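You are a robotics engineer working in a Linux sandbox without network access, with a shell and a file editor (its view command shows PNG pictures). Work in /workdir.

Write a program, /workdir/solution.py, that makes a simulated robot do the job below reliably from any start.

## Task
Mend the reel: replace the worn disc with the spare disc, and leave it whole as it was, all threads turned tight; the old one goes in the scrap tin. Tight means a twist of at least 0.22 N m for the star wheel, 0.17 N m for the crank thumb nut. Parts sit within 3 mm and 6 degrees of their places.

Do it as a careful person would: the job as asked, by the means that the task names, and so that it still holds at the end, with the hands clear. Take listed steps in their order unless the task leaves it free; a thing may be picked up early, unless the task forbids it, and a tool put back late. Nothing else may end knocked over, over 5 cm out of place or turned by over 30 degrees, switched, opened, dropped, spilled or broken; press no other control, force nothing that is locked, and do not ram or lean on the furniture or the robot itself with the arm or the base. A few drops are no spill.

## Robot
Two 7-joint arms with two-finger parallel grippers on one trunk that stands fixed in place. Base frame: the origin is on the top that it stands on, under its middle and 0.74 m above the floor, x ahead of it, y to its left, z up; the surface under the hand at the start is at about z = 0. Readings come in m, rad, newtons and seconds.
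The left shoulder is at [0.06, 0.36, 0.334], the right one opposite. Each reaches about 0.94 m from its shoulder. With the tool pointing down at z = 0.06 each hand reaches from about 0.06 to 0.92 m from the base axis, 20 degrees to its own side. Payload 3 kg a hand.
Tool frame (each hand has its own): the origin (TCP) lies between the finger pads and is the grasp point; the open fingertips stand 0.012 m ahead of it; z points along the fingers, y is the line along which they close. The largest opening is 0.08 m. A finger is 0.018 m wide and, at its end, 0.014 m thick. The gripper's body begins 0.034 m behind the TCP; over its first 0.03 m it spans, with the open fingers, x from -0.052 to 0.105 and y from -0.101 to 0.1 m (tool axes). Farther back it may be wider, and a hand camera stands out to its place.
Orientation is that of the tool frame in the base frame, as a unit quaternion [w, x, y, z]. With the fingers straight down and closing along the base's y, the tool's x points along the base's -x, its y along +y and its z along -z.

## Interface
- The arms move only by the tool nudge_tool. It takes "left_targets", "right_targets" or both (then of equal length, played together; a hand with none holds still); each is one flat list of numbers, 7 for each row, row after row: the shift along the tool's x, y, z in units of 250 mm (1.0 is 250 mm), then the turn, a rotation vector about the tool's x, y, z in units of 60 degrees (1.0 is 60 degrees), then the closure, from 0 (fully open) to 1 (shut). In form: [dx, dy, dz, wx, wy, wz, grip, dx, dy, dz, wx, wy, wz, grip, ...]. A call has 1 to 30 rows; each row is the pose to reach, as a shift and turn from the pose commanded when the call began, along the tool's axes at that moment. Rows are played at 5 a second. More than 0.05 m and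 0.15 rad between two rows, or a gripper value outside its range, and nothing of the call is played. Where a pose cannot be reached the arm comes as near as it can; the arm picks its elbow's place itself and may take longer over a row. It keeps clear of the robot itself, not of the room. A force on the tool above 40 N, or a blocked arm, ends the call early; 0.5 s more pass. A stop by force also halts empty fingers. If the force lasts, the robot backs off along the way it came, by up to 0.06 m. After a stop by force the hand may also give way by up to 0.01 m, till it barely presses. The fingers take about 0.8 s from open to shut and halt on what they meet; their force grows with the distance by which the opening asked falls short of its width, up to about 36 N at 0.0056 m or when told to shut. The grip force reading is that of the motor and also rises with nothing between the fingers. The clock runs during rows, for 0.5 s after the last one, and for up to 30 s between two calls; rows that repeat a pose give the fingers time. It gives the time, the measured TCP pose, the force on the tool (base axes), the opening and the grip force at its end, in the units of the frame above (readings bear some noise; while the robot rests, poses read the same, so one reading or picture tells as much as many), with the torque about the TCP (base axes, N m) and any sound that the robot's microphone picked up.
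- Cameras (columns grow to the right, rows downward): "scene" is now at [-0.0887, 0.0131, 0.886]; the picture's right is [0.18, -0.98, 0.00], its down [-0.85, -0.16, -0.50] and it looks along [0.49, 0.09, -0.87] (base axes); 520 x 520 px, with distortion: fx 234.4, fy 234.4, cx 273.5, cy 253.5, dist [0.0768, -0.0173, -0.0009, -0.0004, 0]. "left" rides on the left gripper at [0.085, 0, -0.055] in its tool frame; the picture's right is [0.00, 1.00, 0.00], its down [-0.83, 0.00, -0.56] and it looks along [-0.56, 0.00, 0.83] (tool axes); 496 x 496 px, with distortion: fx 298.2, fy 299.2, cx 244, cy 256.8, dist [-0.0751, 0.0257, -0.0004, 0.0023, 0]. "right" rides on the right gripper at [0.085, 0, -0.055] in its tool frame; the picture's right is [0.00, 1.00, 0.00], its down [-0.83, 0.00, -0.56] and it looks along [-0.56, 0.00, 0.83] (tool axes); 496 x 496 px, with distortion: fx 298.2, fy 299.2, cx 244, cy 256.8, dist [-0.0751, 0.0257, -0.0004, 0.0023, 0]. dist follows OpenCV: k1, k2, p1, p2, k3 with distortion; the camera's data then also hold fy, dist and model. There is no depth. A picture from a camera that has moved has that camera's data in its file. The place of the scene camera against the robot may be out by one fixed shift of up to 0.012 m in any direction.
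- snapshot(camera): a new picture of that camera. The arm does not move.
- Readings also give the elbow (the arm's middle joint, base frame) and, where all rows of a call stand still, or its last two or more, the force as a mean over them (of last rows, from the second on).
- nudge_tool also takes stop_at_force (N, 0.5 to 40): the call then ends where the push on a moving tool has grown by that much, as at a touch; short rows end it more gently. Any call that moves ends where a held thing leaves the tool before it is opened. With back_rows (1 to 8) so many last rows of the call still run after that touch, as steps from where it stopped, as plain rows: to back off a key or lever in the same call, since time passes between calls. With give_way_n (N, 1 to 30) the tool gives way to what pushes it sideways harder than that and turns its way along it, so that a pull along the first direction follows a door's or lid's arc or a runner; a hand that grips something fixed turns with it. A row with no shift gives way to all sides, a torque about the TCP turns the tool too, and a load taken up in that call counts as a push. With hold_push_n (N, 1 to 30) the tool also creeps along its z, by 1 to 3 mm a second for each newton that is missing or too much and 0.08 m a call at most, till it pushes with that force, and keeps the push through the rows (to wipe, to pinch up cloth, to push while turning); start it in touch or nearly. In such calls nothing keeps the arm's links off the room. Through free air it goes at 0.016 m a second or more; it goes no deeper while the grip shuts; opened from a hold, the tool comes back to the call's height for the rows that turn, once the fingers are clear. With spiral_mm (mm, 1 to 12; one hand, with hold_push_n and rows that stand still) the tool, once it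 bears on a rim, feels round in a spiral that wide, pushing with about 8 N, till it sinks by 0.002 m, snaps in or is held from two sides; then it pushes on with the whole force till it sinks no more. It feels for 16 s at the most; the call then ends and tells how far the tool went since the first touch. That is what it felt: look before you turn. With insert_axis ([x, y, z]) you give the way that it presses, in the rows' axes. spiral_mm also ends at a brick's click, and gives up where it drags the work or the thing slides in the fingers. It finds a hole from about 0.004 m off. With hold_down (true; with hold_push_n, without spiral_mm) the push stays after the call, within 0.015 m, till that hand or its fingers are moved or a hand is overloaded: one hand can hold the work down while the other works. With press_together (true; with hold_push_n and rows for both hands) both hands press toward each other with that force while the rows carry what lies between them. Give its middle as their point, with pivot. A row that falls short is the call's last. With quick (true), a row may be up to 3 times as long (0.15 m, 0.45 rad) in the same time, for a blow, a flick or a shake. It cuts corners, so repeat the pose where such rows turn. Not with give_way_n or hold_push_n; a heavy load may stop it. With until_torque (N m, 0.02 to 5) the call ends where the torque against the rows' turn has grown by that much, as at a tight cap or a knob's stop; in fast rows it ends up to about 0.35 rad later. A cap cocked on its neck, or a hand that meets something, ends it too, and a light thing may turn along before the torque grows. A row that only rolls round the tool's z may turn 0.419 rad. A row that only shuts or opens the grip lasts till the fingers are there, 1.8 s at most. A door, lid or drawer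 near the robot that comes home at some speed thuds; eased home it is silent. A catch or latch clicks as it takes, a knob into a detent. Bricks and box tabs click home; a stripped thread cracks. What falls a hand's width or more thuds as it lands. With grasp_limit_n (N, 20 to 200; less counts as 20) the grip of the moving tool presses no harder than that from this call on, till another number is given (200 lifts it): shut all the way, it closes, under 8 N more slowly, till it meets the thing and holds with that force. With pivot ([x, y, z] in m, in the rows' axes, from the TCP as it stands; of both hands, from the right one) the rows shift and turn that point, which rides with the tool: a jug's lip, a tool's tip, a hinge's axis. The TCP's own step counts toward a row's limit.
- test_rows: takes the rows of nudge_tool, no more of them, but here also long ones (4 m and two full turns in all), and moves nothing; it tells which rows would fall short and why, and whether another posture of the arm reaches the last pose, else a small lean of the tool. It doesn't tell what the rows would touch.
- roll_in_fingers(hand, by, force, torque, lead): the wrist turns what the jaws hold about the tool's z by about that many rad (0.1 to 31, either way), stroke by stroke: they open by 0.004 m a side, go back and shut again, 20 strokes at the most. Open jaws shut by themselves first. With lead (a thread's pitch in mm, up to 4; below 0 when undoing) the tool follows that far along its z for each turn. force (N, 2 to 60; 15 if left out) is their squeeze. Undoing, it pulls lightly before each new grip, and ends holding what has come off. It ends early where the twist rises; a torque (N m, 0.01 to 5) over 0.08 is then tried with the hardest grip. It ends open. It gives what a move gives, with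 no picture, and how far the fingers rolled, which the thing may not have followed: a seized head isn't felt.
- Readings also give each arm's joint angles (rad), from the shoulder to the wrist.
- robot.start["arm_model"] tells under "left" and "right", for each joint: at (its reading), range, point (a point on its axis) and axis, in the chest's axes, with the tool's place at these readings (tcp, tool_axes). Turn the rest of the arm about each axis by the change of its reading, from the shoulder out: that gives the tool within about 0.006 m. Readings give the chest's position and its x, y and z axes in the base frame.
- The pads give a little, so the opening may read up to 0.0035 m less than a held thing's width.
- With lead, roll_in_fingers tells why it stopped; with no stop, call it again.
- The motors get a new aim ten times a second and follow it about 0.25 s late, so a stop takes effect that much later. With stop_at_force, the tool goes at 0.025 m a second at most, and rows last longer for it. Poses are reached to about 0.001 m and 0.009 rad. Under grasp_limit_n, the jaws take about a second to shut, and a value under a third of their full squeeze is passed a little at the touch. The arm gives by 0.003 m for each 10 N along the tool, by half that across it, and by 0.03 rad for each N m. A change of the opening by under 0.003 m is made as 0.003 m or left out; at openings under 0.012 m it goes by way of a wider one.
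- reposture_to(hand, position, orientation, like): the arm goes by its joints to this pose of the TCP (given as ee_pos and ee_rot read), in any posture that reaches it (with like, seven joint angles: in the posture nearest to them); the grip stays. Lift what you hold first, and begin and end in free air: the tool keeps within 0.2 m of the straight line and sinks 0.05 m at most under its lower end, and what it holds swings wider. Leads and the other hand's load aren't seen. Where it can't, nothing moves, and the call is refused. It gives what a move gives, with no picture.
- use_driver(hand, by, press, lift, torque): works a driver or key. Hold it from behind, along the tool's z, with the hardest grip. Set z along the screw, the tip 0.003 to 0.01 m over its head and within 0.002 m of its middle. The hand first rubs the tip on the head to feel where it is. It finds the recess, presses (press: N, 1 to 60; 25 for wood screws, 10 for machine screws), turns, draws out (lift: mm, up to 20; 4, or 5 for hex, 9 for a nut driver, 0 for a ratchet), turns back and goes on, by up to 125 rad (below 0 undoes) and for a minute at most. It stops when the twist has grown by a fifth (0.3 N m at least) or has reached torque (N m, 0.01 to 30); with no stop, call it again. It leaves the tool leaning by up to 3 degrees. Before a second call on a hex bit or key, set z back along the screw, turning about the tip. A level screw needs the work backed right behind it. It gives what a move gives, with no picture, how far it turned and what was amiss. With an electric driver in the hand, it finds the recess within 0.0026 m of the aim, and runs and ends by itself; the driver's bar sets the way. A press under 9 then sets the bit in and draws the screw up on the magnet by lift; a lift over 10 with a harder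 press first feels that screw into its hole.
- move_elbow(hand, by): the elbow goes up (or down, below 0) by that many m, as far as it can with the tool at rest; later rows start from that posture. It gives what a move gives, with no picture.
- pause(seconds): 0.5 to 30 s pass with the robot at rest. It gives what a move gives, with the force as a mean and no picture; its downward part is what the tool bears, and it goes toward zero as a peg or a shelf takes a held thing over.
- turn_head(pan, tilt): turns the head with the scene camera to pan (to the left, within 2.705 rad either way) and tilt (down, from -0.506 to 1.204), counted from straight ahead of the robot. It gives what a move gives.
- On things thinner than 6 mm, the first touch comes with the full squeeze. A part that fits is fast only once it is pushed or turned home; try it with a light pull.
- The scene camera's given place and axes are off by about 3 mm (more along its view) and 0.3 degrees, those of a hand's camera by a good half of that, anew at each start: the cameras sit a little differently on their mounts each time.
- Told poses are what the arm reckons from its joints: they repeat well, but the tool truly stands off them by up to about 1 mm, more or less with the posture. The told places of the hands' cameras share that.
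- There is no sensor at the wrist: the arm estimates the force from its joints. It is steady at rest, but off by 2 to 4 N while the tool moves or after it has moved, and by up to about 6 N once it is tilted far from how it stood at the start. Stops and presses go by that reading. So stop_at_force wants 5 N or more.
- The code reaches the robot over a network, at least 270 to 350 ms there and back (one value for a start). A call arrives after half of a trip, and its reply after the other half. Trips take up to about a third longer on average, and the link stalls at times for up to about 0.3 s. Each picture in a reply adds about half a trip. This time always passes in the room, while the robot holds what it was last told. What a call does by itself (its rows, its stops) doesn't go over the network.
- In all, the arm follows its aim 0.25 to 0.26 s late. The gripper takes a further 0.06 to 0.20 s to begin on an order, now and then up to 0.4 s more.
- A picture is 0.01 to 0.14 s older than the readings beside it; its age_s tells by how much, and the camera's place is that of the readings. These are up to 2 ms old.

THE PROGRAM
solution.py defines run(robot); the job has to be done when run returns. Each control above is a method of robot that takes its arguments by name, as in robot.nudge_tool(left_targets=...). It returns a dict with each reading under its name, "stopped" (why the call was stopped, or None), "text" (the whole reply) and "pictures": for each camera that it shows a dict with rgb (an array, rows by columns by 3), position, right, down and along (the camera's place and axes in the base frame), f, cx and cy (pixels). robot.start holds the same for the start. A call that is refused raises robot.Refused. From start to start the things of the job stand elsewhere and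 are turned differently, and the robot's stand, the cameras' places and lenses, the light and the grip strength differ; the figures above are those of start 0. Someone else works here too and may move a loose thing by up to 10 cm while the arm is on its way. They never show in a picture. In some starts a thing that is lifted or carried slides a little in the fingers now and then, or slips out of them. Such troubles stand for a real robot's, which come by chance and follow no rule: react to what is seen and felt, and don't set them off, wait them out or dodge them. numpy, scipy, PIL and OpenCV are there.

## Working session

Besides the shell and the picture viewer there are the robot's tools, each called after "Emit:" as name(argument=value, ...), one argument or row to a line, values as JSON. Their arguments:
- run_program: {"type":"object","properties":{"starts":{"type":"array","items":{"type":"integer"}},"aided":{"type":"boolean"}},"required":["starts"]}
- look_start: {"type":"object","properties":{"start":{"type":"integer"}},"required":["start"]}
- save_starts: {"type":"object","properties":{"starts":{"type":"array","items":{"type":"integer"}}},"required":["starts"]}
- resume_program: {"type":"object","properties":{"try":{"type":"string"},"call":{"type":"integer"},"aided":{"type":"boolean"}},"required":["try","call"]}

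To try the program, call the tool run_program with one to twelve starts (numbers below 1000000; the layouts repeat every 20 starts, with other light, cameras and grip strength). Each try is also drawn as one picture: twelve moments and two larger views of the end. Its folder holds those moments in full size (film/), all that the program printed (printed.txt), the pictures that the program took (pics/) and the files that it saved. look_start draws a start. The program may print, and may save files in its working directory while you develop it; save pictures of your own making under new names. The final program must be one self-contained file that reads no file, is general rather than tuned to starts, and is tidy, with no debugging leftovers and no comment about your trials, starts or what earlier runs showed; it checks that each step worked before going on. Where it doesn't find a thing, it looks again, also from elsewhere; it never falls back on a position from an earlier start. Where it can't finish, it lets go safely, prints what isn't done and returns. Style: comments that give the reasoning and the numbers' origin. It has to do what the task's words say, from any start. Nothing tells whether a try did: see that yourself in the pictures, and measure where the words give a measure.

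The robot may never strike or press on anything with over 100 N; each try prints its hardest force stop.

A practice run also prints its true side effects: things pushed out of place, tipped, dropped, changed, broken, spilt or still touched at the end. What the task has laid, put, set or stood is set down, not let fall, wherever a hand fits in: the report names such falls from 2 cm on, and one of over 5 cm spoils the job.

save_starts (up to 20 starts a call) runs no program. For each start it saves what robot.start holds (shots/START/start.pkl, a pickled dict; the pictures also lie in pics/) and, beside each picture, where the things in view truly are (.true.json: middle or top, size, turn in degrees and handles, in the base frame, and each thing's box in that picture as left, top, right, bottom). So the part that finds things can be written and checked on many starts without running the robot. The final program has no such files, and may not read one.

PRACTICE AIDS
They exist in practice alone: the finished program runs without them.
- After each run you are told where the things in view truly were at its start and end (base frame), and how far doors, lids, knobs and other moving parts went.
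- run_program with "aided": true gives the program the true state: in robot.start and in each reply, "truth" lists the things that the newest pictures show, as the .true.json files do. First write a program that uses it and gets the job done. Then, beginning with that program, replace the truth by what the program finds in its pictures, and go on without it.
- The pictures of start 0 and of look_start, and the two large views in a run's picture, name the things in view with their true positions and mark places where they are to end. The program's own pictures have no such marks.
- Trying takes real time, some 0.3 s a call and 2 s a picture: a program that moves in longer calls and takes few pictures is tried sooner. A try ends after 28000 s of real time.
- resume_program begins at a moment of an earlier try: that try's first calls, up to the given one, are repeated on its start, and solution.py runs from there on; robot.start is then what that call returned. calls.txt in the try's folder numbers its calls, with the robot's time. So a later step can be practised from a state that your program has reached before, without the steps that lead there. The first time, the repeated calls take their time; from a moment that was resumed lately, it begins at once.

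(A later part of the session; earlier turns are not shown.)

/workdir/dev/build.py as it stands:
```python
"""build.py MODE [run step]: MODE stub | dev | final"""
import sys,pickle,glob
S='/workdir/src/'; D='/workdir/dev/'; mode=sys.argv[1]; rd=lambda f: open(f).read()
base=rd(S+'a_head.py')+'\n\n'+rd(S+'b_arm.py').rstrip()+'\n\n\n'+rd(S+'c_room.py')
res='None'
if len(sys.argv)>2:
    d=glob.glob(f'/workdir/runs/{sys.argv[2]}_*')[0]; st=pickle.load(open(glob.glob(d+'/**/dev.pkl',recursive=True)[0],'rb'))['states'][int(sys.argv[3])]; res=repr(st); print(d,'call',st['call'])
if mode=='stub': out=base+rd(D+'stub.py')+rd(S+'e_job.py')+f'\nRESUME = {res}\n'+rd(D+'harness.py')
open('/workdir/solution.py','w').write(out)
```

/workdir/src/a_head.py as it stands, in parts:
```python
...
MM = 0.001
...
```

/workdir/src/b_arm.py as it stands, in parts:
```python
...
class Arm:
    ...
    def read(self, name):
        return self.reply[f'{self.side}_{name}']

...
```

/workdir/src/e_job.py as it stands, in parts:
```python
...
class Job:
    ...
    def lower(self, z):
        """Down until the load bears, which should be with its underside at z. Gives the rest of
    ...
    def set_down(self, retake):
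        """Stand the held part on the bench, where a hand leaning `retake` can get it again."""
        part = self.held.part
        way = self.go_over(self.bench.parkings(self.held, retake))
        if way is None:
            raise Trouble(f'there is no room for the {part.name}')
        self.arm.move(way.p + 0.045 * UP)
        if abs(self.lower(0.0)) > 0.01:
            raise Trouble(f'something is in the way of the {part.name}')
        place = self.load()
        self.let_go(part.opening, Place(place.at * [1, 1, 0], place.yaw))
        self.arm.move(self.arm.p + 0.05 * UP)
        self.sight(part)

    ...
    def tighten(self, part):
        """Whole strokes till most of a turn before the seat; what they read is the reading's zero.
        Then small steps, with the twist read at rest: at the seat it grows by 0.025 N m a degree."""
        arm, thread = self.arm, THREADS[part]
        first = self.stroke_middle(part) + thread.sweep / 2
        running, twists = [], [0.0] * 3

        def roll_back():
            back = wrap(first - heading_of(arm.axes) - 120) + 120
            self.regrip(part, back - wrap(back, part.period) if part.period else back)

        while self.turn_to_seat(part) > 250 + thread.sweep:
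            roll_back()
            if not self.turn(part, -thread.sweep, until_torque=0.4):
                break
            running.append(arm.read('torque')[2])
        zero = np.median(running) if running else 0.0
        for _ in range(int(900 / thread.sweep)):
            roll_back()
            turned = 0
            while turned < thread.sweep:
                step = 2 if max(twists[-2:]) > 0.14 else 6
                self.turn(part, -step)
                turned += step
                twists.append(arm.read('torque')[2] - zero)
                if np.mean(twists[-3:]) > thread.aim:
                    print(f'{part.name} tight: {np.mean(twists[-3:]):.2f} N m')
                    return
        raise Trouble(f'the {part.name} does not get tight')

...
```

```bash
cd /workdir; sed 's/l changed by as much as was asked.*/STOP/' runs/027_start0/trace.txt | cut -c1-130 | sed -n '150,165p;188,250p;352,395p' | awk '{$2="";print}' | cut -c1-120
```

```text
150  fit/tighten/roll_back/regrip p 353.7 95.6 163.7 h 30.9 F -0.3 0.4 -0.3 Tz -0.07 w 76.2 ff 0.0
151  roll_back/regrip/close_on/jaws p 353.6 95.8 163.7 h 30.9 F -3.1 -0.3 -0.7 Tz -0.05 w 45.5 ff 35.9
152  fit/tighten/turn p 354.3 104.4 163.0 h 174.3 F 3.1 -2.5 0.1 Tz -0.11 w 45.1 ff 35.4
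153  fit/tighten/roll_back/regrip p 354.2 95.9 163.3 h 30.7 F 0.8 0.3 0.5 Tz -0.09 w 76.2 ff 0.0
154  roll_back/regrip/close_on/jaws p 354.1 96.1 163.1 h 30.6 F 0.5 0.4 0.4 Tz -0.1 w 45.5 ff 35.7
155  fit/tighten/turn p 353.7 95.9 163.1 h 24.8 F 1.9 0.3 1.0 Tz -0.2 w 45.5 ff 36.1
156  fit/tighten/turn p 353.2 96.0 163.2 h 18.8 F 3.7 2.2 -0.1 Tz -0.05 w 45.5 ff 35.1
157  fit/tighten/turn p 352.8 96.0 163.1 h 12.5 F 3.1 2.3 -0.6 Tz -0.05 w 45.5 ff 36.1
158  fit/tighten/turn p 352.5 95.8 162.9 h 6.8 F 2.3 6.2 -1.7 Tz 0.01 w 45.5 ff 35.5
159  fit/tighten/turn p 352.1 95.8 162.9 h 0.6 F 5.2 4.4 -0.2 Tz -0.05 w 45.5 ff 36.1
160  fit/tighten/turn p 351.6 96.0 163.0 h -5.2 F 2.8 5.7 0.8 Tz -0.09 w 45.5 ff 36.4
161  fit/tighten/turn p 351.2 96.1 162.9 h -11.3 F 5.3 4.5 0.5 Tz -0.09 w 45.5 ff 35.6
162  fit/tighten/turn p 350.4 96.2 163.1 h -17.4 F 4.4 5.0 0.6 Tz -0.16 w 45.5 ff 35.3
163  fit/tighten/turn p 350.1 96.4 163.1 h -23.2 F 2.5 4.9 0.1 Tz -0.14 w 45.5 ff 35.2
164  fit/tighten/turn p 350.1 96.7 162.8 h -29.2 F 5.3 3.7 -0.1 Tz -0.13 w 45.5 ff 35.9
165  fit/tighten/turn p 349.7 97.0 162.8 h -35.5 F 3.9 5.2 1.0 Tz 0.01 w 45.5 ff 35.5
188  fit/tighten/turn p 351.6 104.5 162.4 h 202.6 F 7.7 2.4 -0.1 Tz -0.13 w 45.5 ff 34.9
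189  fit/tighten/turn p 351.8 104.7 162.3 h 196.7 F 5.6 3.8 0.2 Tz -0.12 w 45.5 ff 35.0
190  fit/tighten/turn p 352.3 104.7 162.3 h 190.7 F 6.4 1.9 0.4 Tz -0.15 w 45.5 ff 35.1
191  fit/tighten/turn p 352.7 104.6 162.3 h 184.8 F 8.0 2.7 0.4 Tz -0.14 w 45.5 ff 35.9
192  fit/tighten/turn p 353.2 104.6 162.3 h 178.6 F 5.6 -0.9 -0.3 Tz -0.05 w 45.5 ff 34.8
193  fit/tighten/turn p 353.9 104.6 162.4 h 172.4 F 5.1 0.5 0.0 Tz -0.04 w 45.5 ff 35.2
194  fit/tighten/roll_back/regrip p 353.6 95.5 163.6 h 28.7 F 0.6 0.8 -1.4 Tz -0.1 w 76.2 ff 0.0
195  roll_back/regrip/close_on/jaws p 353.4 95.8 163.5 h 28.7 F 0.0 0.7 -1.6 Tz -0.16 w 45.5 ff 35.2
196  fit/tighten/turn p 353.0 95.7 163.6 h 22.8 F -2.4 -0.3 0.9 Tz -0.1 w 45.5 ff 35.9
197  fit/tighten/turn p 352.5 95.7 163.6 h 16.8 F -1.0 2.7 -0.7 Tz -0.06 w 45.5 ff 36.0
198  fit/tighten/turn p 351.9 95.6 163.5 h 11.0 F -1.3 4.4 0.2 Tz -0.04 w 45.5 ff 35.7
199  fit/tighten/turn p 350.2 95.7 163.5 h 6.0 F -2.0 1.1 2.2 Tz 0.37 w 45.1 ff 34.8
200  fit/tighten/turn p 349.2 95.6 163.4 h 3.8 F -5.1 1.1 2.2 Tz 0.42 w 45.1 ff 34.2
201  fit/tighten/turn p 348.4 95.5 163.4 h 2.2 F -4.8 -0.8 0.7 Tz 0.36 w 44.8 ff 33.2
202  fit/let_go/jaws p 348.2 95.5 163.3 h 2.2 F 1.0 -0.6 -0.6 Tz -0.22 w 75.5 ff 0.0
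203  <module>/fit/feel p 351.0 95.0 220.6 h 0.9 F -0.4 -0.9 -0.4 Tz -0.17 w 75.5 ff 0.0
204  snapshot 34
205  pick_up/go_over/rise/move p 351.6 94.8 340.7 h 0.3 F 0.7 0.0 -0.2 Tz -0.15 w 75.5 ff 0.0 q 0.50 -0.03 0.50 2.08 0.0
206  get/pick_up/go_over/swing/swing p 200.3 79.4 340.3 h 39.9 F 0.4 0.7 0.9 Tz -0.19 w 75.5 ff 0.0 q 1.26 -0.27 0.00 2.
207  test_rows every row is in reach
208  fit/get/pick_up/jaws p 200.6 79.5 340.2 h 39.8 F 0.1 0.5 0.9 Tz -0.18 w 35.5 ff 0.1
209  snapshot 35
210  fit/get/pick_up/move p 200.7 79.6 63.5 h 39.8 F 0.5 -0.8 0.0 Tz -0.03 w 35.5 ff 0.1
211  snapshot 36
212  fit/get/pick_up/steer p 200.4 80.2 48.6 h 39.8 F 0.0 0.2 0.2 Tz 0.0 w 35.5 ff 0.1
213  fit/get/pick_up/feel p 200.6 79.7 13.5 h 39.8 F 1.1 -0.8 0.0 Tz -0.09 w 35.5 ff 0.1
214  snapshot 37
215  get/pick_up/close_on/jaws p 200.6 79.8 13.7 h 39.8 F 1.3 -0.5 0.0 Tz -0.08 w 21.8 ff 35.7
216  snapshot 38
217  fit/get/pick_up/move p 200.7 80.0 53.4 h 39.8 F -0.1 0.2 -1.6 Tz -0.08 w 21.8 ff 36.1
218  go_to_reel/go_over/rise/move p 200.3 79.3 340.0 h 39.8 F 1.4 0.7 -1.4 Tz 0.0 w 21.8 ff 35.4 q 1.26 -0.27 0.00 2.34 
219  offer/go_to_reel/go_over/swing/swing p 352.2 100.2 339.9 h -89.7 F 0.8 0.3 -1.3 Tz -0.05 w 21.8 ff 36.0 q 0.97 -0.0
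220  test_rows every row is in reach
221  fit/offer/move p 351.6 100.4 203.6 h 269.9 F 0.3 -0.1 -1.6 Tz -0.15 w 21.8 ff 35.9
222  snapshot 39
223  fit/slide_on/lower/feel p 352.0 101.0 175.0 h 270.0 F -0.3 0.6 1.7 Tz -0.07 w 21.8 ff 36.1 STOP
224  fit/let_go/jaws p 352.0 101.0 175.0 h 270.0 F -0.2 0.6 1.4 Tz -0.07 w 35.5 ff 0.0
225  <module>/fit/feel p 351.3 100.3 220.4 h 270.0 F 1.6 -0.7 0.0 Tz -0.25 w 35.5 ff 0.0
226  snapshot 40
227  pick_up/go_over/rise/move p 351.5 100.4 339.9 h 270.0 F 0.9 -0.5 0.3 Tz -0.03 w 35.5 ff 0.1 q 0.99 -0.01 0.02 2.07 
228  get/pick_up/go_over/swing/swing p 519.8 -180.2 340.0 h -10.1 F 0.0 -0.3 -0.2 Tz -0.1 w 35.5 ff 0.1 q 0.41 -0.16 -0.
229  test_rows every row is in reach
230  fit/get/pick_up/jaws p 519.8 -180.0 339.8 h -9.8 F -0.6 0.4 -0.2 Tz -0.14 w 32.6 ff 0.1
231  snapshot 41
232  fit/get/pick_up/move p 519.6 -180.1 65.0 h -9.8 F 0.7 0.0 0.9 Tz -0.06 w 32.6 ff 0.0
233  snapshot 42
234  fit/get/pick_up/steer p 520.4 -179.8 50.0 h -9.8 F -0.8 -1.0 0.0 Tz 0.05 w 32.6 ff 0.1
235  fit/get/pick_up/feel p 520.4 -180.0 14.9 h -9.8 F 0.2 0.7 1.0 Tz 0.0 w 32.6 ff 0.0
236  snapshot 43
237  get/pick_up/close_on/jaws p 520.3 -180.0 15.1 h -9.8 F 0.5 0.9 1.1 Tz 0.0 w 23.7 ff 35.9
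238  snapshot 44
239  fit/get/pick_up/move p 520.3 -180.2 55.2 h -9.8 F -0.3 -0.1 -0.5 Tz 0.08 w 23.7 ff 35.7
240  go_to_reel/go_over/rise/move p 519.5 -180.5 339.7 h -9.8 F 1.0 1.0 -1.0 Tz -0.07 w 23.7 ff 35.7 q 0.34 -0.16 0.04 2
241  offer/go_to_reel/go_over/swing/swing p 351.8 100.6 340.4 h -53.6 F 0.8 -0.1 0.4 Tz -0.12 w 23.7 ff 35.8 q 0.73 -0.0
242  test_rows every row is in reach
243  fit/start_thread/offer/move p 351.6 99.7 204.8 h -54.3 F 0.1 -0.4 0.0 Tz -0.06 w 23.7 ff 35.7
244  snapshot 45
245  start_thread/slide_on/lower/feel p 352.2 100.5 190.1 h -54.3 F 0.2 -1.4 0.0 Tz -0.01 w 23.7 ff 36.2 STOP
246  fit/start_thread/move p 352.3 100.6 190.1 h -54.3 F 0.2 -1.3 1.8 Tz -0.04 w 23.7 ff 35.2
247  fit/start_thread/turn p 353.0 100.7 189.7 h 234.0 F 2.5 -0.8 2.7 Tz -0.04 w 23.7 ff 36.0
248  fit/start_thread/comes_away p 353.0 100.6 189.7 h 234.0 F 4.4 2.6 -5.9 Tz -0.06 w 23.7 ff 35.3
249  fit/start_thread/comes_away p 353.0 100.6 189.7 h 234.0 F 2.5 0.1 0.5 Tz -0.07 w 23.7 ff 36.4
250  fit/tighten/roll_back/regrip p 351.7 100.5 189.0 h -54.0 F 0.5 0.1 1.1 Tz 0.03 w 33.7 ff 0.1
352  fit/tighten/turn p 352.7 100.8 184.8 h 258.1 F 1.4 1.7 0.3 Tz -0.09 w 23.7 ff 36.1
353  fit/tighten/turn p 352.8 100.8 184.8 h 252.2 F 4.0 1.4 -1.9 Tz -0.05 w 23.7 ff 35.6
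354  fit/tighten/turn p 352.9 100.8 184.8 h 246.1 F 3.2 0.2 0.7 Tz -0.02 w 23.7 ff 36.2
355  fit/tighten/turn p 353.0 100.9 184.9 h 239.9 F 1.3 0.7 0.8 Tz -0.08 w 23.7 ff 36.6
356  fit/tighten/turn p 353.0 100.9 184.9 h 234.1 F 2.8 1.4 0.9 Tz -0.05 w 23.7 ff 35.9
357  fit/tighten/roll_back/regrip p 352.0 100.5 184.7 h -53.9 F -0.9 0.0 1.5 Tz -0.1 w 33.7 ff 0.1
358  roll_back/regrip/close_on/jaws p 352.1 100.6 184.8 h -53.9 F 0.5 1.7 1.4 Tz -0.1 w 24.1 ff 35.8
359  fit/tighten/turn p 352.2 100.6 184.8 h -60.0 F -1.8 0.5 0.7 Tz -0.1 w 24.1 ff 35.6
360  fit/tighten/turn p 352.2 100.6 184.8 h -66.1 F -0.1 -0.5 -0.2 Tz -0.05 w 24.1 ff 35.8
361  fit/tighten/turn p 352.3 100.7 184.8 h -71.9 F 0.5 -0.7 -1.0 Tz -0.03 w 24.1 ff 35.9
362  fit/tighten/turn p 352.3 100.7 184.7 h -78.0 F 0.1 0.4 1.0 Tz -0.08 w 24.1 ff 36.0
363  fit/tighten/turn p 352.4 100.7 184.7 h -83.9 F 2.1 2.2 -0.2 Tz -0.16 w 24.1 ff 36.0
364  fit/tighten/turn p 352.5 100.7 184.7 h -89.8 F 5.4 0.9 0.3 Tz -0.13 w 24.1 ff 36.3
365  fit/tighten/turn p 352.5 100.7 184.7 h 264.2 F 2.3 1.3 -1.4 Tz -0.18 w 24.1 ff 36.0
366  fit/tighten/turn p 352.6 100.6 184.7 h 258.2 F 2.1 2.1 -0.3 Tz -0.22 w 24.1 ff 36.2
367  fit/tighten/turn p 352.7 100.6 184.7 h 252.0 F 4.1 -0.5 -2.1 Tz -0.14 w 24.1 ff 36.4
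368  fit/tighten/turn p 352.7 100.6 184.7 h 246.1 F 2.6 2.0 0.6 Tz -0.06 w 24.1 ff 35.9
369  fit/tighten/turn p 352.8 100.5 184.6 h 240.1 F 2.3 1.0 -0.4 Tz -0.01 w 24.1 ff 36.6
370  fit/tighten/turn p 352.8 100.5 184.6 h 233.7 F 2.3 0.3 1.0 Tz 0.02 w 24.1 ff 35.5
371  fit/tighten/roll_back/regrip p 351.5 100.4 184.8 h -53.9 F 0.2 0.5 0.2 Tz -0.05 w 32.9 ff 0.1
372  roll_back/regrip/close_on/jaws p 352.2 100.9 184.8 h -53.9 F -0.4 0.6 0.3 Tz -0.07 w 23.7 ff 35.5
373  fit/tighten/turn p 352.2 100.9 184.8 h -59.8 F -1.0 -0.1 0.2 Tz -0.01 w 23.7 ff 36.3
374  fit/tighten/turn p 352.3 101.0 184.8 h -66.2 F 1.9 0.5 0.4 Tz -0.1 w 23.7 ff 35.8
375  fit/tighten/turn p 352.4 101.0 184.8 h -71.9 F -0.6 0.4 -0.6 Tz -0.08 w 23.7 ff 35.9
376  fit/tighten/turn p 352.4 101.0 184.8 h -77.8 F 0.2 1.3 -1.0 Tz -0.19 w 23.7 ff 36.0
377  fit/tighten/turn p 352.5 101.0 184.7 h -84.0 F 2.7 0.4 -0.1 Tz -0.18 w 23.7 ff 36.7
378  fit/tighten/turn p 352.6 101.0 184.7 h 270.0 F 3.6 0.8 -0.9 Tz -0.14 w 23.7 ff 36.4
379  fit/tighten/turn p 352.6 101.0 184.7 h 264.2 F 2.5 1.4 0.7 Tz -0.18 w 23.7 ff 36.3
380  fit/tighten/turn p 352.7 101.0 184.7 h 258.1 F 3.2 2.1 0.0 Tz -0.03 w 23.7 ff 35.8
381  fit/tighten/turn p 352.7 101.0 184.7 h 252.6 F 4.4 1.3 -0.8 Tz 0.12 w 23.7 ff 35.8
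382  fit/tighten/turn p 352.7 101.0 184.7 h 250.4 F 4.7 2.0 -1.3 Tz 0.1 w 23.7 ff 35.8
383  fit/tighten/turn p 352.7 101.0 184.7 h 248.7 F 3.5 1.1 0.6 Tz 0.21 w 23.7 ff 35.1
384  fit/tighten/turn p 352.8 100.9 184.7 h 246.5 F 2.4 -0.4 0.8 Tz 0.22 w 23.7 ff 36.5
385  fit/tighten/turn p 352.7 100.7 184.7 h 244.5 F 2.8 0.8 0.2 Tz 0.15 w 23.7 ff 35.6
386  fit/tighten/turn p 352.6 100.5 184.7 h 242.9 F 3.2 0.1 -0.1 Tz 0.17 w 23.7 ff 36.0
387  fit/tighten/turn p 352.4 100.3 184.8 h 240.8 F 4.2 0.0 -0.7 Tz 0.23 w 23.7 ff 36.4
388  fit/tighten/turn p 352.6 100.5 184.8 h 238.6 F 3.5 -1.1 0.6 Tz 0.27 w 23.7 ff 35.9
389  fit/let_go/jaws p 352.6 100.5 184.8 h 238.6 F -0.3 -0.6 -0.5 Tz 0.0 w 33.7 ff 0.1
390  <module>/fit/feel p 351.8 100.8 221.2 h 238.0 F -0.6 -0.1 -0.8 Tz -0.17 w 33.7 ff 0.1
391  snapshot 46
392  <module>/rise/move p 351.7 100.8 341.1 h 238.2 F 0.8 0.2 -0.3 Tz -0.16 w 33.7 ff 0.0 q 0.73 -0.01 0.28 2.06 0.00 1.
393  snapshot 47
```

```bash
cd /workdir; python3 - <<'E'
s=open('src/e_job.py').read()
s=s.replace("""                if np.mean(twists[-3:]) > thread.aim:
                    print(f'{part.name} tight: {np.mean(twists[-3:]):.2f} N m')
                    return
""","""                # Weak pads slip short of the aim; a long mean, with its smaller scatter, then decides.
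                if np.mean(twists[-3:]) > thread.aim or np.mean(twists[-12:]) > thread.tight + 0.05:
                    print(f'{part.name} tight: {np.mean(twists[-3:]):.2f} N m')
                    return
""").replace("running, twists = [], [0.0] * 3","running, twists = [], [0.0] * 12").replace("if abs(self.lower(0.0)) > 0.01:","if abs(self.lower(0.0)) > 8 * MM:")
open('src/e_job.py','w').write(s)
E
python3 dev/build.py stub
```

```text
(no output)
```

Emit:
run_program(
  starts=[1,5,9,15],
  aided=true,
)

```text
start 1: the program ran to its end; ended at 1370 s after 723 calls; force stops 0; side effects: none; picture: runs/028_start1/film.png
truly, at the start (base frame, m): spare disc middle [0.777, -0.142, 0.005], turned -66.0 degrees; drag cover middle [0.55, 0.002, 0.115], turned 0.0 degrees; spacer sleeve middle [0.55, 0.002, 0.141], turned 0.0 degrees; reel crank middle [0.563, 0.002, 0.18], turned 0.0 degrees; star wheel middle [0.552, 0.002, 0.154], turned 0.0 degrees; crank thumb nut middle [0.55, 0.002, 0.177], turned 0.0 degrees; troll scrap top [0.703, 0.055, 0.004], turned -143.0 degrees; leaflet middle [0.547, 0.297, 0.133], turned -3.0 degrees
truly, at the end (base frame, m): spare disc middle [0.549, 0.002, 0.101], turned -85.0 degrees; drag cover middle [0.55, 0.002, 0.115], turned -1.0 degrees; spacer sleeve middle [0.55, 0.002, 0.141], turned -68.0 degrees; reel crank middle [0.563, 0.002, 0.18], turned 0.0 degrees; star wheel middle [0.548, 0.002, 0.154], turned -171.0 degrees; crank thumb nut middle [0.55, 0.002, 0.177], turned 70.0 degrees; worn disc middle [0.703, 0.056, 0.009], turned 70.0 degrees; troll scrap top [0.703, 0.055, 0.004], turned -143.0 degrees; scrap tin middle [0.703, 0.055, 0.014], turned -143.0 degrees; leaflet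 middle [0.547, 0.297, 0.133], turned -3.0 degrees
step 0 remove thumb nut call 30 t 40 shaft [550.   2.]
step 1 remove crank call 150 t 268 shaft [549.92   1.98]
step 2 remove star wheel call 168 t 299 shaft [549.92   1.98]
step 3 remove sleeve call 230 t 480 shaft [549.09   2.  ]
step 4 remove cover call 249 t 522 shaft [549.09   2.  ]
step 5 remove pressure plate call 268 t 565 shaft [549.09   2.  ]
step 6 remove worn disc call 287 t 608 shaft [549.09   2.  ]
step 7 scrap worn disc call 297 t 630 shaft [549.09   2.  ]
  REFUSED reposture_to it found no way there; nothing moved
  REFUSED reposture_to it found no way there; nothing moved
  REFUSED reposture_to it found no way there; nothing moved
  REFUSED reposture_to it found no way there; nothing moved
  REFUSED reposture_to it found no way there; nothing moved
  REFUSED reposture_to it found no way there; nothing moved
  REFUSED reposture_to it found no way there; nothing moved
  REFUSED reposture_to it found no way there; nothing moved
step 8 scrap worn disc call 305 t 648 shaft [549.09   2.  ]
step 9 fit spare disc call 331 t 687 shaft [549.09   2.  ]
step 10 fit pressure plate call 353 t 729 shaft [549.09   2.  ]
step 11 fit cover call 376 t 766 shaft [549.09   2.  ]
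step 12 fit sleeve call 398 t 806 shaft [549.09   2.  ]
step 13 fit star wheel call 421 t 842 shaft [549.09   2.  ]
star wheel tight: 0.34 N m
step 14 fit crank call 519 t 1062 shaft [549.01   2.51]
step 15 fit thumb nut call 544 t 1099 shaft [549.01   2.51]
thumb nut tight: 0.32 N m
DONE 715 1369.4 elbow y -0.3882
{'spare disc': ([0.549, 0.002, 0.101], -85.0, 0), 'drag cover': ([0.55, 0.002, 0.115], -1.0, 0), 'spacer sleeve': ([0.55, 0.002, 0.141], -68.0, 0), 'reel crank': ([0.563, 0.002, 0.18], 0.0, 0), 'star wheel': ([0.548, 0.002, 0.154], -171.0, 0), 'crank thumb nut': ([0.55, 0.002, 0.177], 70.0, 0), 'worn disc': ([0.703, 0.056, 0.009], 70.0, 0), 'troll scrap': (None, -143.0, None), 'scrap tin': ([0.703, 0.055, 0.014], -143.0, 0), 'leaflet': ([0.547, 0.297, 0.133], -3.0, 0)}

start 5: the program ran to its end; ended at 1478 s after 757 calls; force stops 0; side effects: none; picture: runs/028_start5/film.png
truly, at the start (base frame, m): spare disc middle [0.283, -0.096, 0.005], turned 169.0 degrees; drag cover middle [0.352, 0.1, 0.115], turned -90.0 degrees; reel crank middle [0.352, 0.087, 0.18], turned -90.0 degrees; star wheel middle [0.352, 0.098, 0.154], turned -90.0 degrees; crank thumb nut middle [0.352, 0.1, 0.177], turned -90.0 degrees; troll scrap top [0.424, -0.036, 0.004], turned -97.0 degrees; leaflet middle [0.65, 0.019, 0.133], turned -96.0 degrees
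truly, at the end (base frame, m): drag cover middle [0.352, 0.099, 0.115], turned -86.0 degrees; reel crank middle [0.352, 0.087, 0.18], turned -90.0 degrees; star wheel middle [0.351, 0.102, 0.154], turned 133.0 degrees; crank thumb nut middle [0.352, 0.1, 0.177], turned -45.0 degrees; worn disc middle [0.425, -0.036, 0.009], turned -140.0 degrees; troll scrap top [0.424, -0.036, 0.004], turned -97.0 degrees; scrap tin middle [0.424, -0.036, 0.014], turned -97.0 degrees; leaflet middle [0.65, 0.019, 0.133], turned -96.0 degrees
step 0 remove thumb nut call 30 t 40 shaft [352. 100.]
step 1 remove crank call 150 t 273 shaft [351.67  99.7 ]
step 2 remove star wheel call 169 t 307 shaft [351.67  99.7 ]
step 3 remove sleeve call 231 t 491 shaft [350.98  99.93]
step 4 remove cover call 249 t 526 shaft [350.98  99.93]
step 5 remove pressure plate call 268 t 570 shaft [350.98  99.93]
step 6 remove worn disc call 287 t 616 shaft [350.98  99.93]
step 7 scrap worn disc call 298 t 648 shaft [350.98  99.93]
step 8 scrap worn disc call 307 t 666 shaft [350.98  99.93]
step 9 fit spare disc call 333 t 704 shaft [350.98  99.93]
step 10 fit pressure plate call 355 t 745 shaft [350.98  99.93]
step 11 fit cover call 380 t 808 shaft [350.98  99.93]
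  TROUBLE 398 the cover slid in the fingers
     cover [([0.353, 0.098, 0.209], -86.0, 0)]
step 12 fit cover call 427 t 875 shaft [350.98  99.93]
step 13 fit sleeve call 452 t 924 shaft [350.98  99.93]
step 14 fit star wheel call 474 t 961 shaft [350.98  99.93]
star wheel tight: 0.39 N m
step 15 fit crank call 572 t 1174 shaft [350.94  99.99]
step 16 fit thumb nut call 595 t 1208 shaft [350.94  99.99]
thumb nut tight: 0.28 N m
DONE 757 1477.2 elbow y -0.3822
{'spare disc': ([0.352, 0.101, 0.1], 170.0, 0), 'drag cover': ([0.352, 0.099, 0.115], -86.0, 0), 'reel crank': ([0.352, 0.087, 0.18], -90.0, 0), 'star wheel': ([0.351, 0.102, 0.154], 133.0, 0), 'crank thumb nut': ([0.352, 0.1, 0.177], -45.0, 0), 'worn disc': ([0.425, -0.036, 0.009], -140.0, 0), 'troll scrap': (None, -97.0, None), 'scrap tin': ([0.424, -0.036, 0.014], -97.0, 0), 'leaflet': ([0.65, 0.019, 0.133], -96.0, 0)}

start 9: the program ran to its end; ended at 908 s after 493 calls; force stops 0; side effects: none; picture: runs/028_start9/film.png
truly, at the start (base frame, m): spare disc middle [0.332, 0.005, 0.005], turned -41.0 degrees; drag cover middle [0.302, 0.15, 0.115], turned -90.0 degrees; reel crank middle [0.302, 0.137, 0.18], turned -90.0 degrees; star wheel middle [0.302, 0.148, 0.154], turned -90.0 degrees; crank thumb nut middle [0.302, 0.15, 0.177], turned -90.0 degrees; troll scrap top [0.378, -0.116, 0.004], turned -75.0 degrees; leaflet middle [0.572, 0.197, 0.133], turned -86.0 degrees; scrap tin middle [0.378, -0.116, 0.014], turned -75.0 degrees
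truly, at the end (base frame, m): spare disc middle [0.639, -0.199, 0.005], turned -89.0 degrees; pressure plate middle [0.6, -0.28, 0.008], turned -147.0 degrees; drag cover middle [0.38, -0.32, 0.018], turned -137.0 degrees; spacer sleeve middle [0.562, -0.18, 0.008], turned -93.0 degrees; reel crank middle [0.487, -0.24, 0.019], turned -180.0 degrees; star wheel middle [0.48, -0.323, 0.006], turned 145.0 degrees; crank thumb nut middle [0.18, 0.081, 0.008], turned 63.0 degrees; worn disc middle [0.377, -0.116, 0.009], turned -32.0 degrees; troll scrap top [0.378, -0.116, 0.004], turned -75.0 degrees; scrap tin middle [0.378, -0.116, 0.014], turned -75.0 degrees; leaflet middle [0.59, 0.203, 0.133], turned -82.0 degrees
 [301.81 150.06]
step 2 remove star wheel call 163 t 303 shaft [301.81 150.06]
step 3 remove sleeve call 225 t 488 shaft [301.36 149.44]
step 4 remove cover call 243 t 524 shaft [301.36 149.44]
step 5 remove pressure plate call 262 t 568 shaft [301.36 149.44]
step 6 remove worn disc call 281 t 614 shaft [301.36 149.44]
step 7 scrap worn disc call 292 t 646 shaft [301.36 149.44]
step 8 fit spare disc call 305 t 664 shaft [301.36 149.44]
  TROUBLE 339 a part slipped out of the fingers
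     spare disc [([0.639, -0.199, 0.005], -89.0, 0)]
  TROUBLE 343 a part slipped out of the fingers
     spare disc [([0.639, -0.199, 0.005], -89.0, 0)]
step 9 fit spare disc call 373 t 764 shaft [301.36 149.44]
  TROUBLE 378 the arm was stopped in row 8 (right hand): the arm was blocked; the commanded pose is now the measured one
     spare disc [([0.639, -0.199, 0.005], -89.0, 0)]
step 10 fit spare disc call 408 t 806 shaft [301.36 149.44]
  TROUBLE 415 the arm was stopped in row 2 (right hand): the arm was blocked; the commanded pose is now the measured one
     spare disc [([0.639, -0.199, 0.005], -89.0, 0)]
step 11 fit spare disc call 445 t 851 shaft [301.36 149.44]
  TROUBLE 453 the fingers met something over the spare disc
     spare disc [([0.639, -0.199, 0.005], -89.0, 0)]
step 12 fit spare disc call 483 t 897 shaft [301.36 149.44]
  TROUBLE 491 the fingers met something over the spare disc
     spare disc [([0.639, -0.199, 0.005], -89.0, 0)]
Traceback (most recent call last):
  File "solution.py", line 1064, in run
    try: step(part)
         ~~~~^^^^^^
  File "solution.py", line 962, in fit
    self.get(part)
    ~~~~~~~~^^^^^^
  File "solution.py", line 768, in get
    self.pick_up(part, (part.tilt, 0, 30, 15, -12) if part.tilt else (0,))
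    ~~~~~~~~~~~~^^^^^^^^^^^^^^^^^^^^^^^^^^^^^^^^^^^^^^^^^^^^^^^^^^^^^^^^^^
  File "solution.py", line 756, in pick_up
    raise Trouble(f'the fingers met something over the {part.name}')
<run_path>.Trouble: the fingers met something over the spare disc

{'spare disc': ([0.639, -0.199, 0.005], -89.0, 0), 'pressure plate': ([0.6, -0.28, 0.008], -147.0, 0), 'drag cover': ([0.38, -0.32, 0.018], -137.0, 0), 'spacer sleeve': ([0.562, -0.18, 0.008], -93.0, 0), 'reel crank': ([0.487, -0.24, 0.019], -180.0, 0), 'star wheel': ([0.48, -0.323, 0.006], 145.0, 0), 'crank thumb nut': ([0.18, 0.081, 0.008], 63.0, 0), 'troll scrap': (None, -75.0, None), 'scrap tin': ([0.378, -0.116, 0.014], -75.0, 0), 'leaflet': ([0.59, 0.203, 0.133], -82.0, 0)}

start 15: the program ran to its end; ended at 1506 s after 772 calls; force stops 0; side effects: none; picture: runs/028_start15/film.png
truly, at the start (base frame, m): spare disc middle [0.667, 0.029, 0.005], turned 87.0 degrees; drag cover middle [0.55, 0.002, 0.115], turned 0.0 degrees; spacer sleeve middle [0.55, 0.002, 0.141], turned 0.0 degrees; reel crank middle [0.563, 0.002, 0.18], turned 0.0 degrees; star wheel middle [0.552, 0.002, 0.154], turned 0.0 degrees; crank thumb nut middle [0.55, 0.002, 0.177], turned 0.0 degrees; troll scrap top [0.601, -0.104, 0.004], turned -156.0 degrees; leaflet middle [0.589, 0.256, 0.133], turned -16.0 degrees
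truly, at the end (base frame, m): spare disc middle [0.55, 0.003, 0.101], turned -67.0 degrees; drag cover middle [0.55, 0.003, 0.115], turned 0.0 degrees; spacer sleeve middle [0.549, 0.002, 0.141], turned -57.0 degrees; reel crank middle [0.563, 0.002, 0.18], turned 0.0 degrees; star wheel middle [0.548, 0.002, 0.154], turned -169.0 degrees; crank thumb nut middle [0.55, 0.002, 0.177], turned 94.0 degrees; worn disc middle [0.594, -0.088, 0.009], turned 137.0 degrees; troll scrap top [0.601, -0.104, 0.004], turned -156.0 degrees; scrap tin middle [0.601, -0.104, 0.014], turned -156.0 degrees; leaflet middle [0.589, 0.256, 0.133], turned -16.0 degrees
step 0 remove thumb nut call 30 t 41 shaft [550.   2.]
step 1 remove crank call 150 t 277 shaft [550.09   1.85]
step 2 remove star wheel call 168 t 310 shaft [550.09   1.85]
step 3 remove sleeve call 230 t 496 shaft [549.32   1.91]
step 4 remove cover call 248 t 533 shaft [549.32   1.91]
step 5 remove pressure plate call 268 t 576 shaft [549.32   1.91]
step 6 remove worn disc call 287 t 624 shaft [549.32   1.91]
step 7 scrap worn disc call 298 t 657 shaft [549.32   1.91]
step 8 fit spare disc call 311 t 678 shaft [549.32   1.91]
step 9 fit pressure plate call 358 t 764 shaft [549.32   1.91]
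  TROUBLE 372 a part slipped out of the fingers
     pressure plate [([0.542, -0.359, 0.008], 92.0, 0)]
step 10 fit pressure plate call 400 t 820 shaft [549.32   1.91]
step 11 fit cover call 424 t 868 shaft [549.32   1.91]
step 12 fit sleeve call 452 t 930 shaft [549.32   1.91]
step 13 fit star wheel call 474 t 966 shaft [549.32   1.91]
star wheel tight: 0.52 N m
step 14 fit crank call 576 t 1190 shaft [549.24   2.39]
step 15 fit thumb nut call 601 t 1228 shaft [549.24   2.39]
thumb nut tight: 0.32 N m
DONE 772 1505.5 elbow y -0.4039
{'spare disc': ([0.55, 0.003, 0.101], -67.0, 0), 'drag cover': ([0.55, 0.003, 0.115], 0.0, 0), 'spacer sleeve': ([0.549, 0.002, 0.141], -57.0, 0), 'reel crank': ([0.563, 0.002, 0.18], 0.0, 0), 'star wheel': ([0.548, 0.002, 0.154], -169.0, 0), 'crank thumb nut': ([0.55, 0.002, 0.177], 94.0, 0), 'worn disc': ([0.594, -0.088, 0.009], 137.0, 0), 'troll scrap': (None, -156.0, None), 'scrap tin': ([0.601, -0.104, 0.014], -156.0, 0), 'leaflet': ([0.589, 0.256, 0.133], -16.0, 0)}
```

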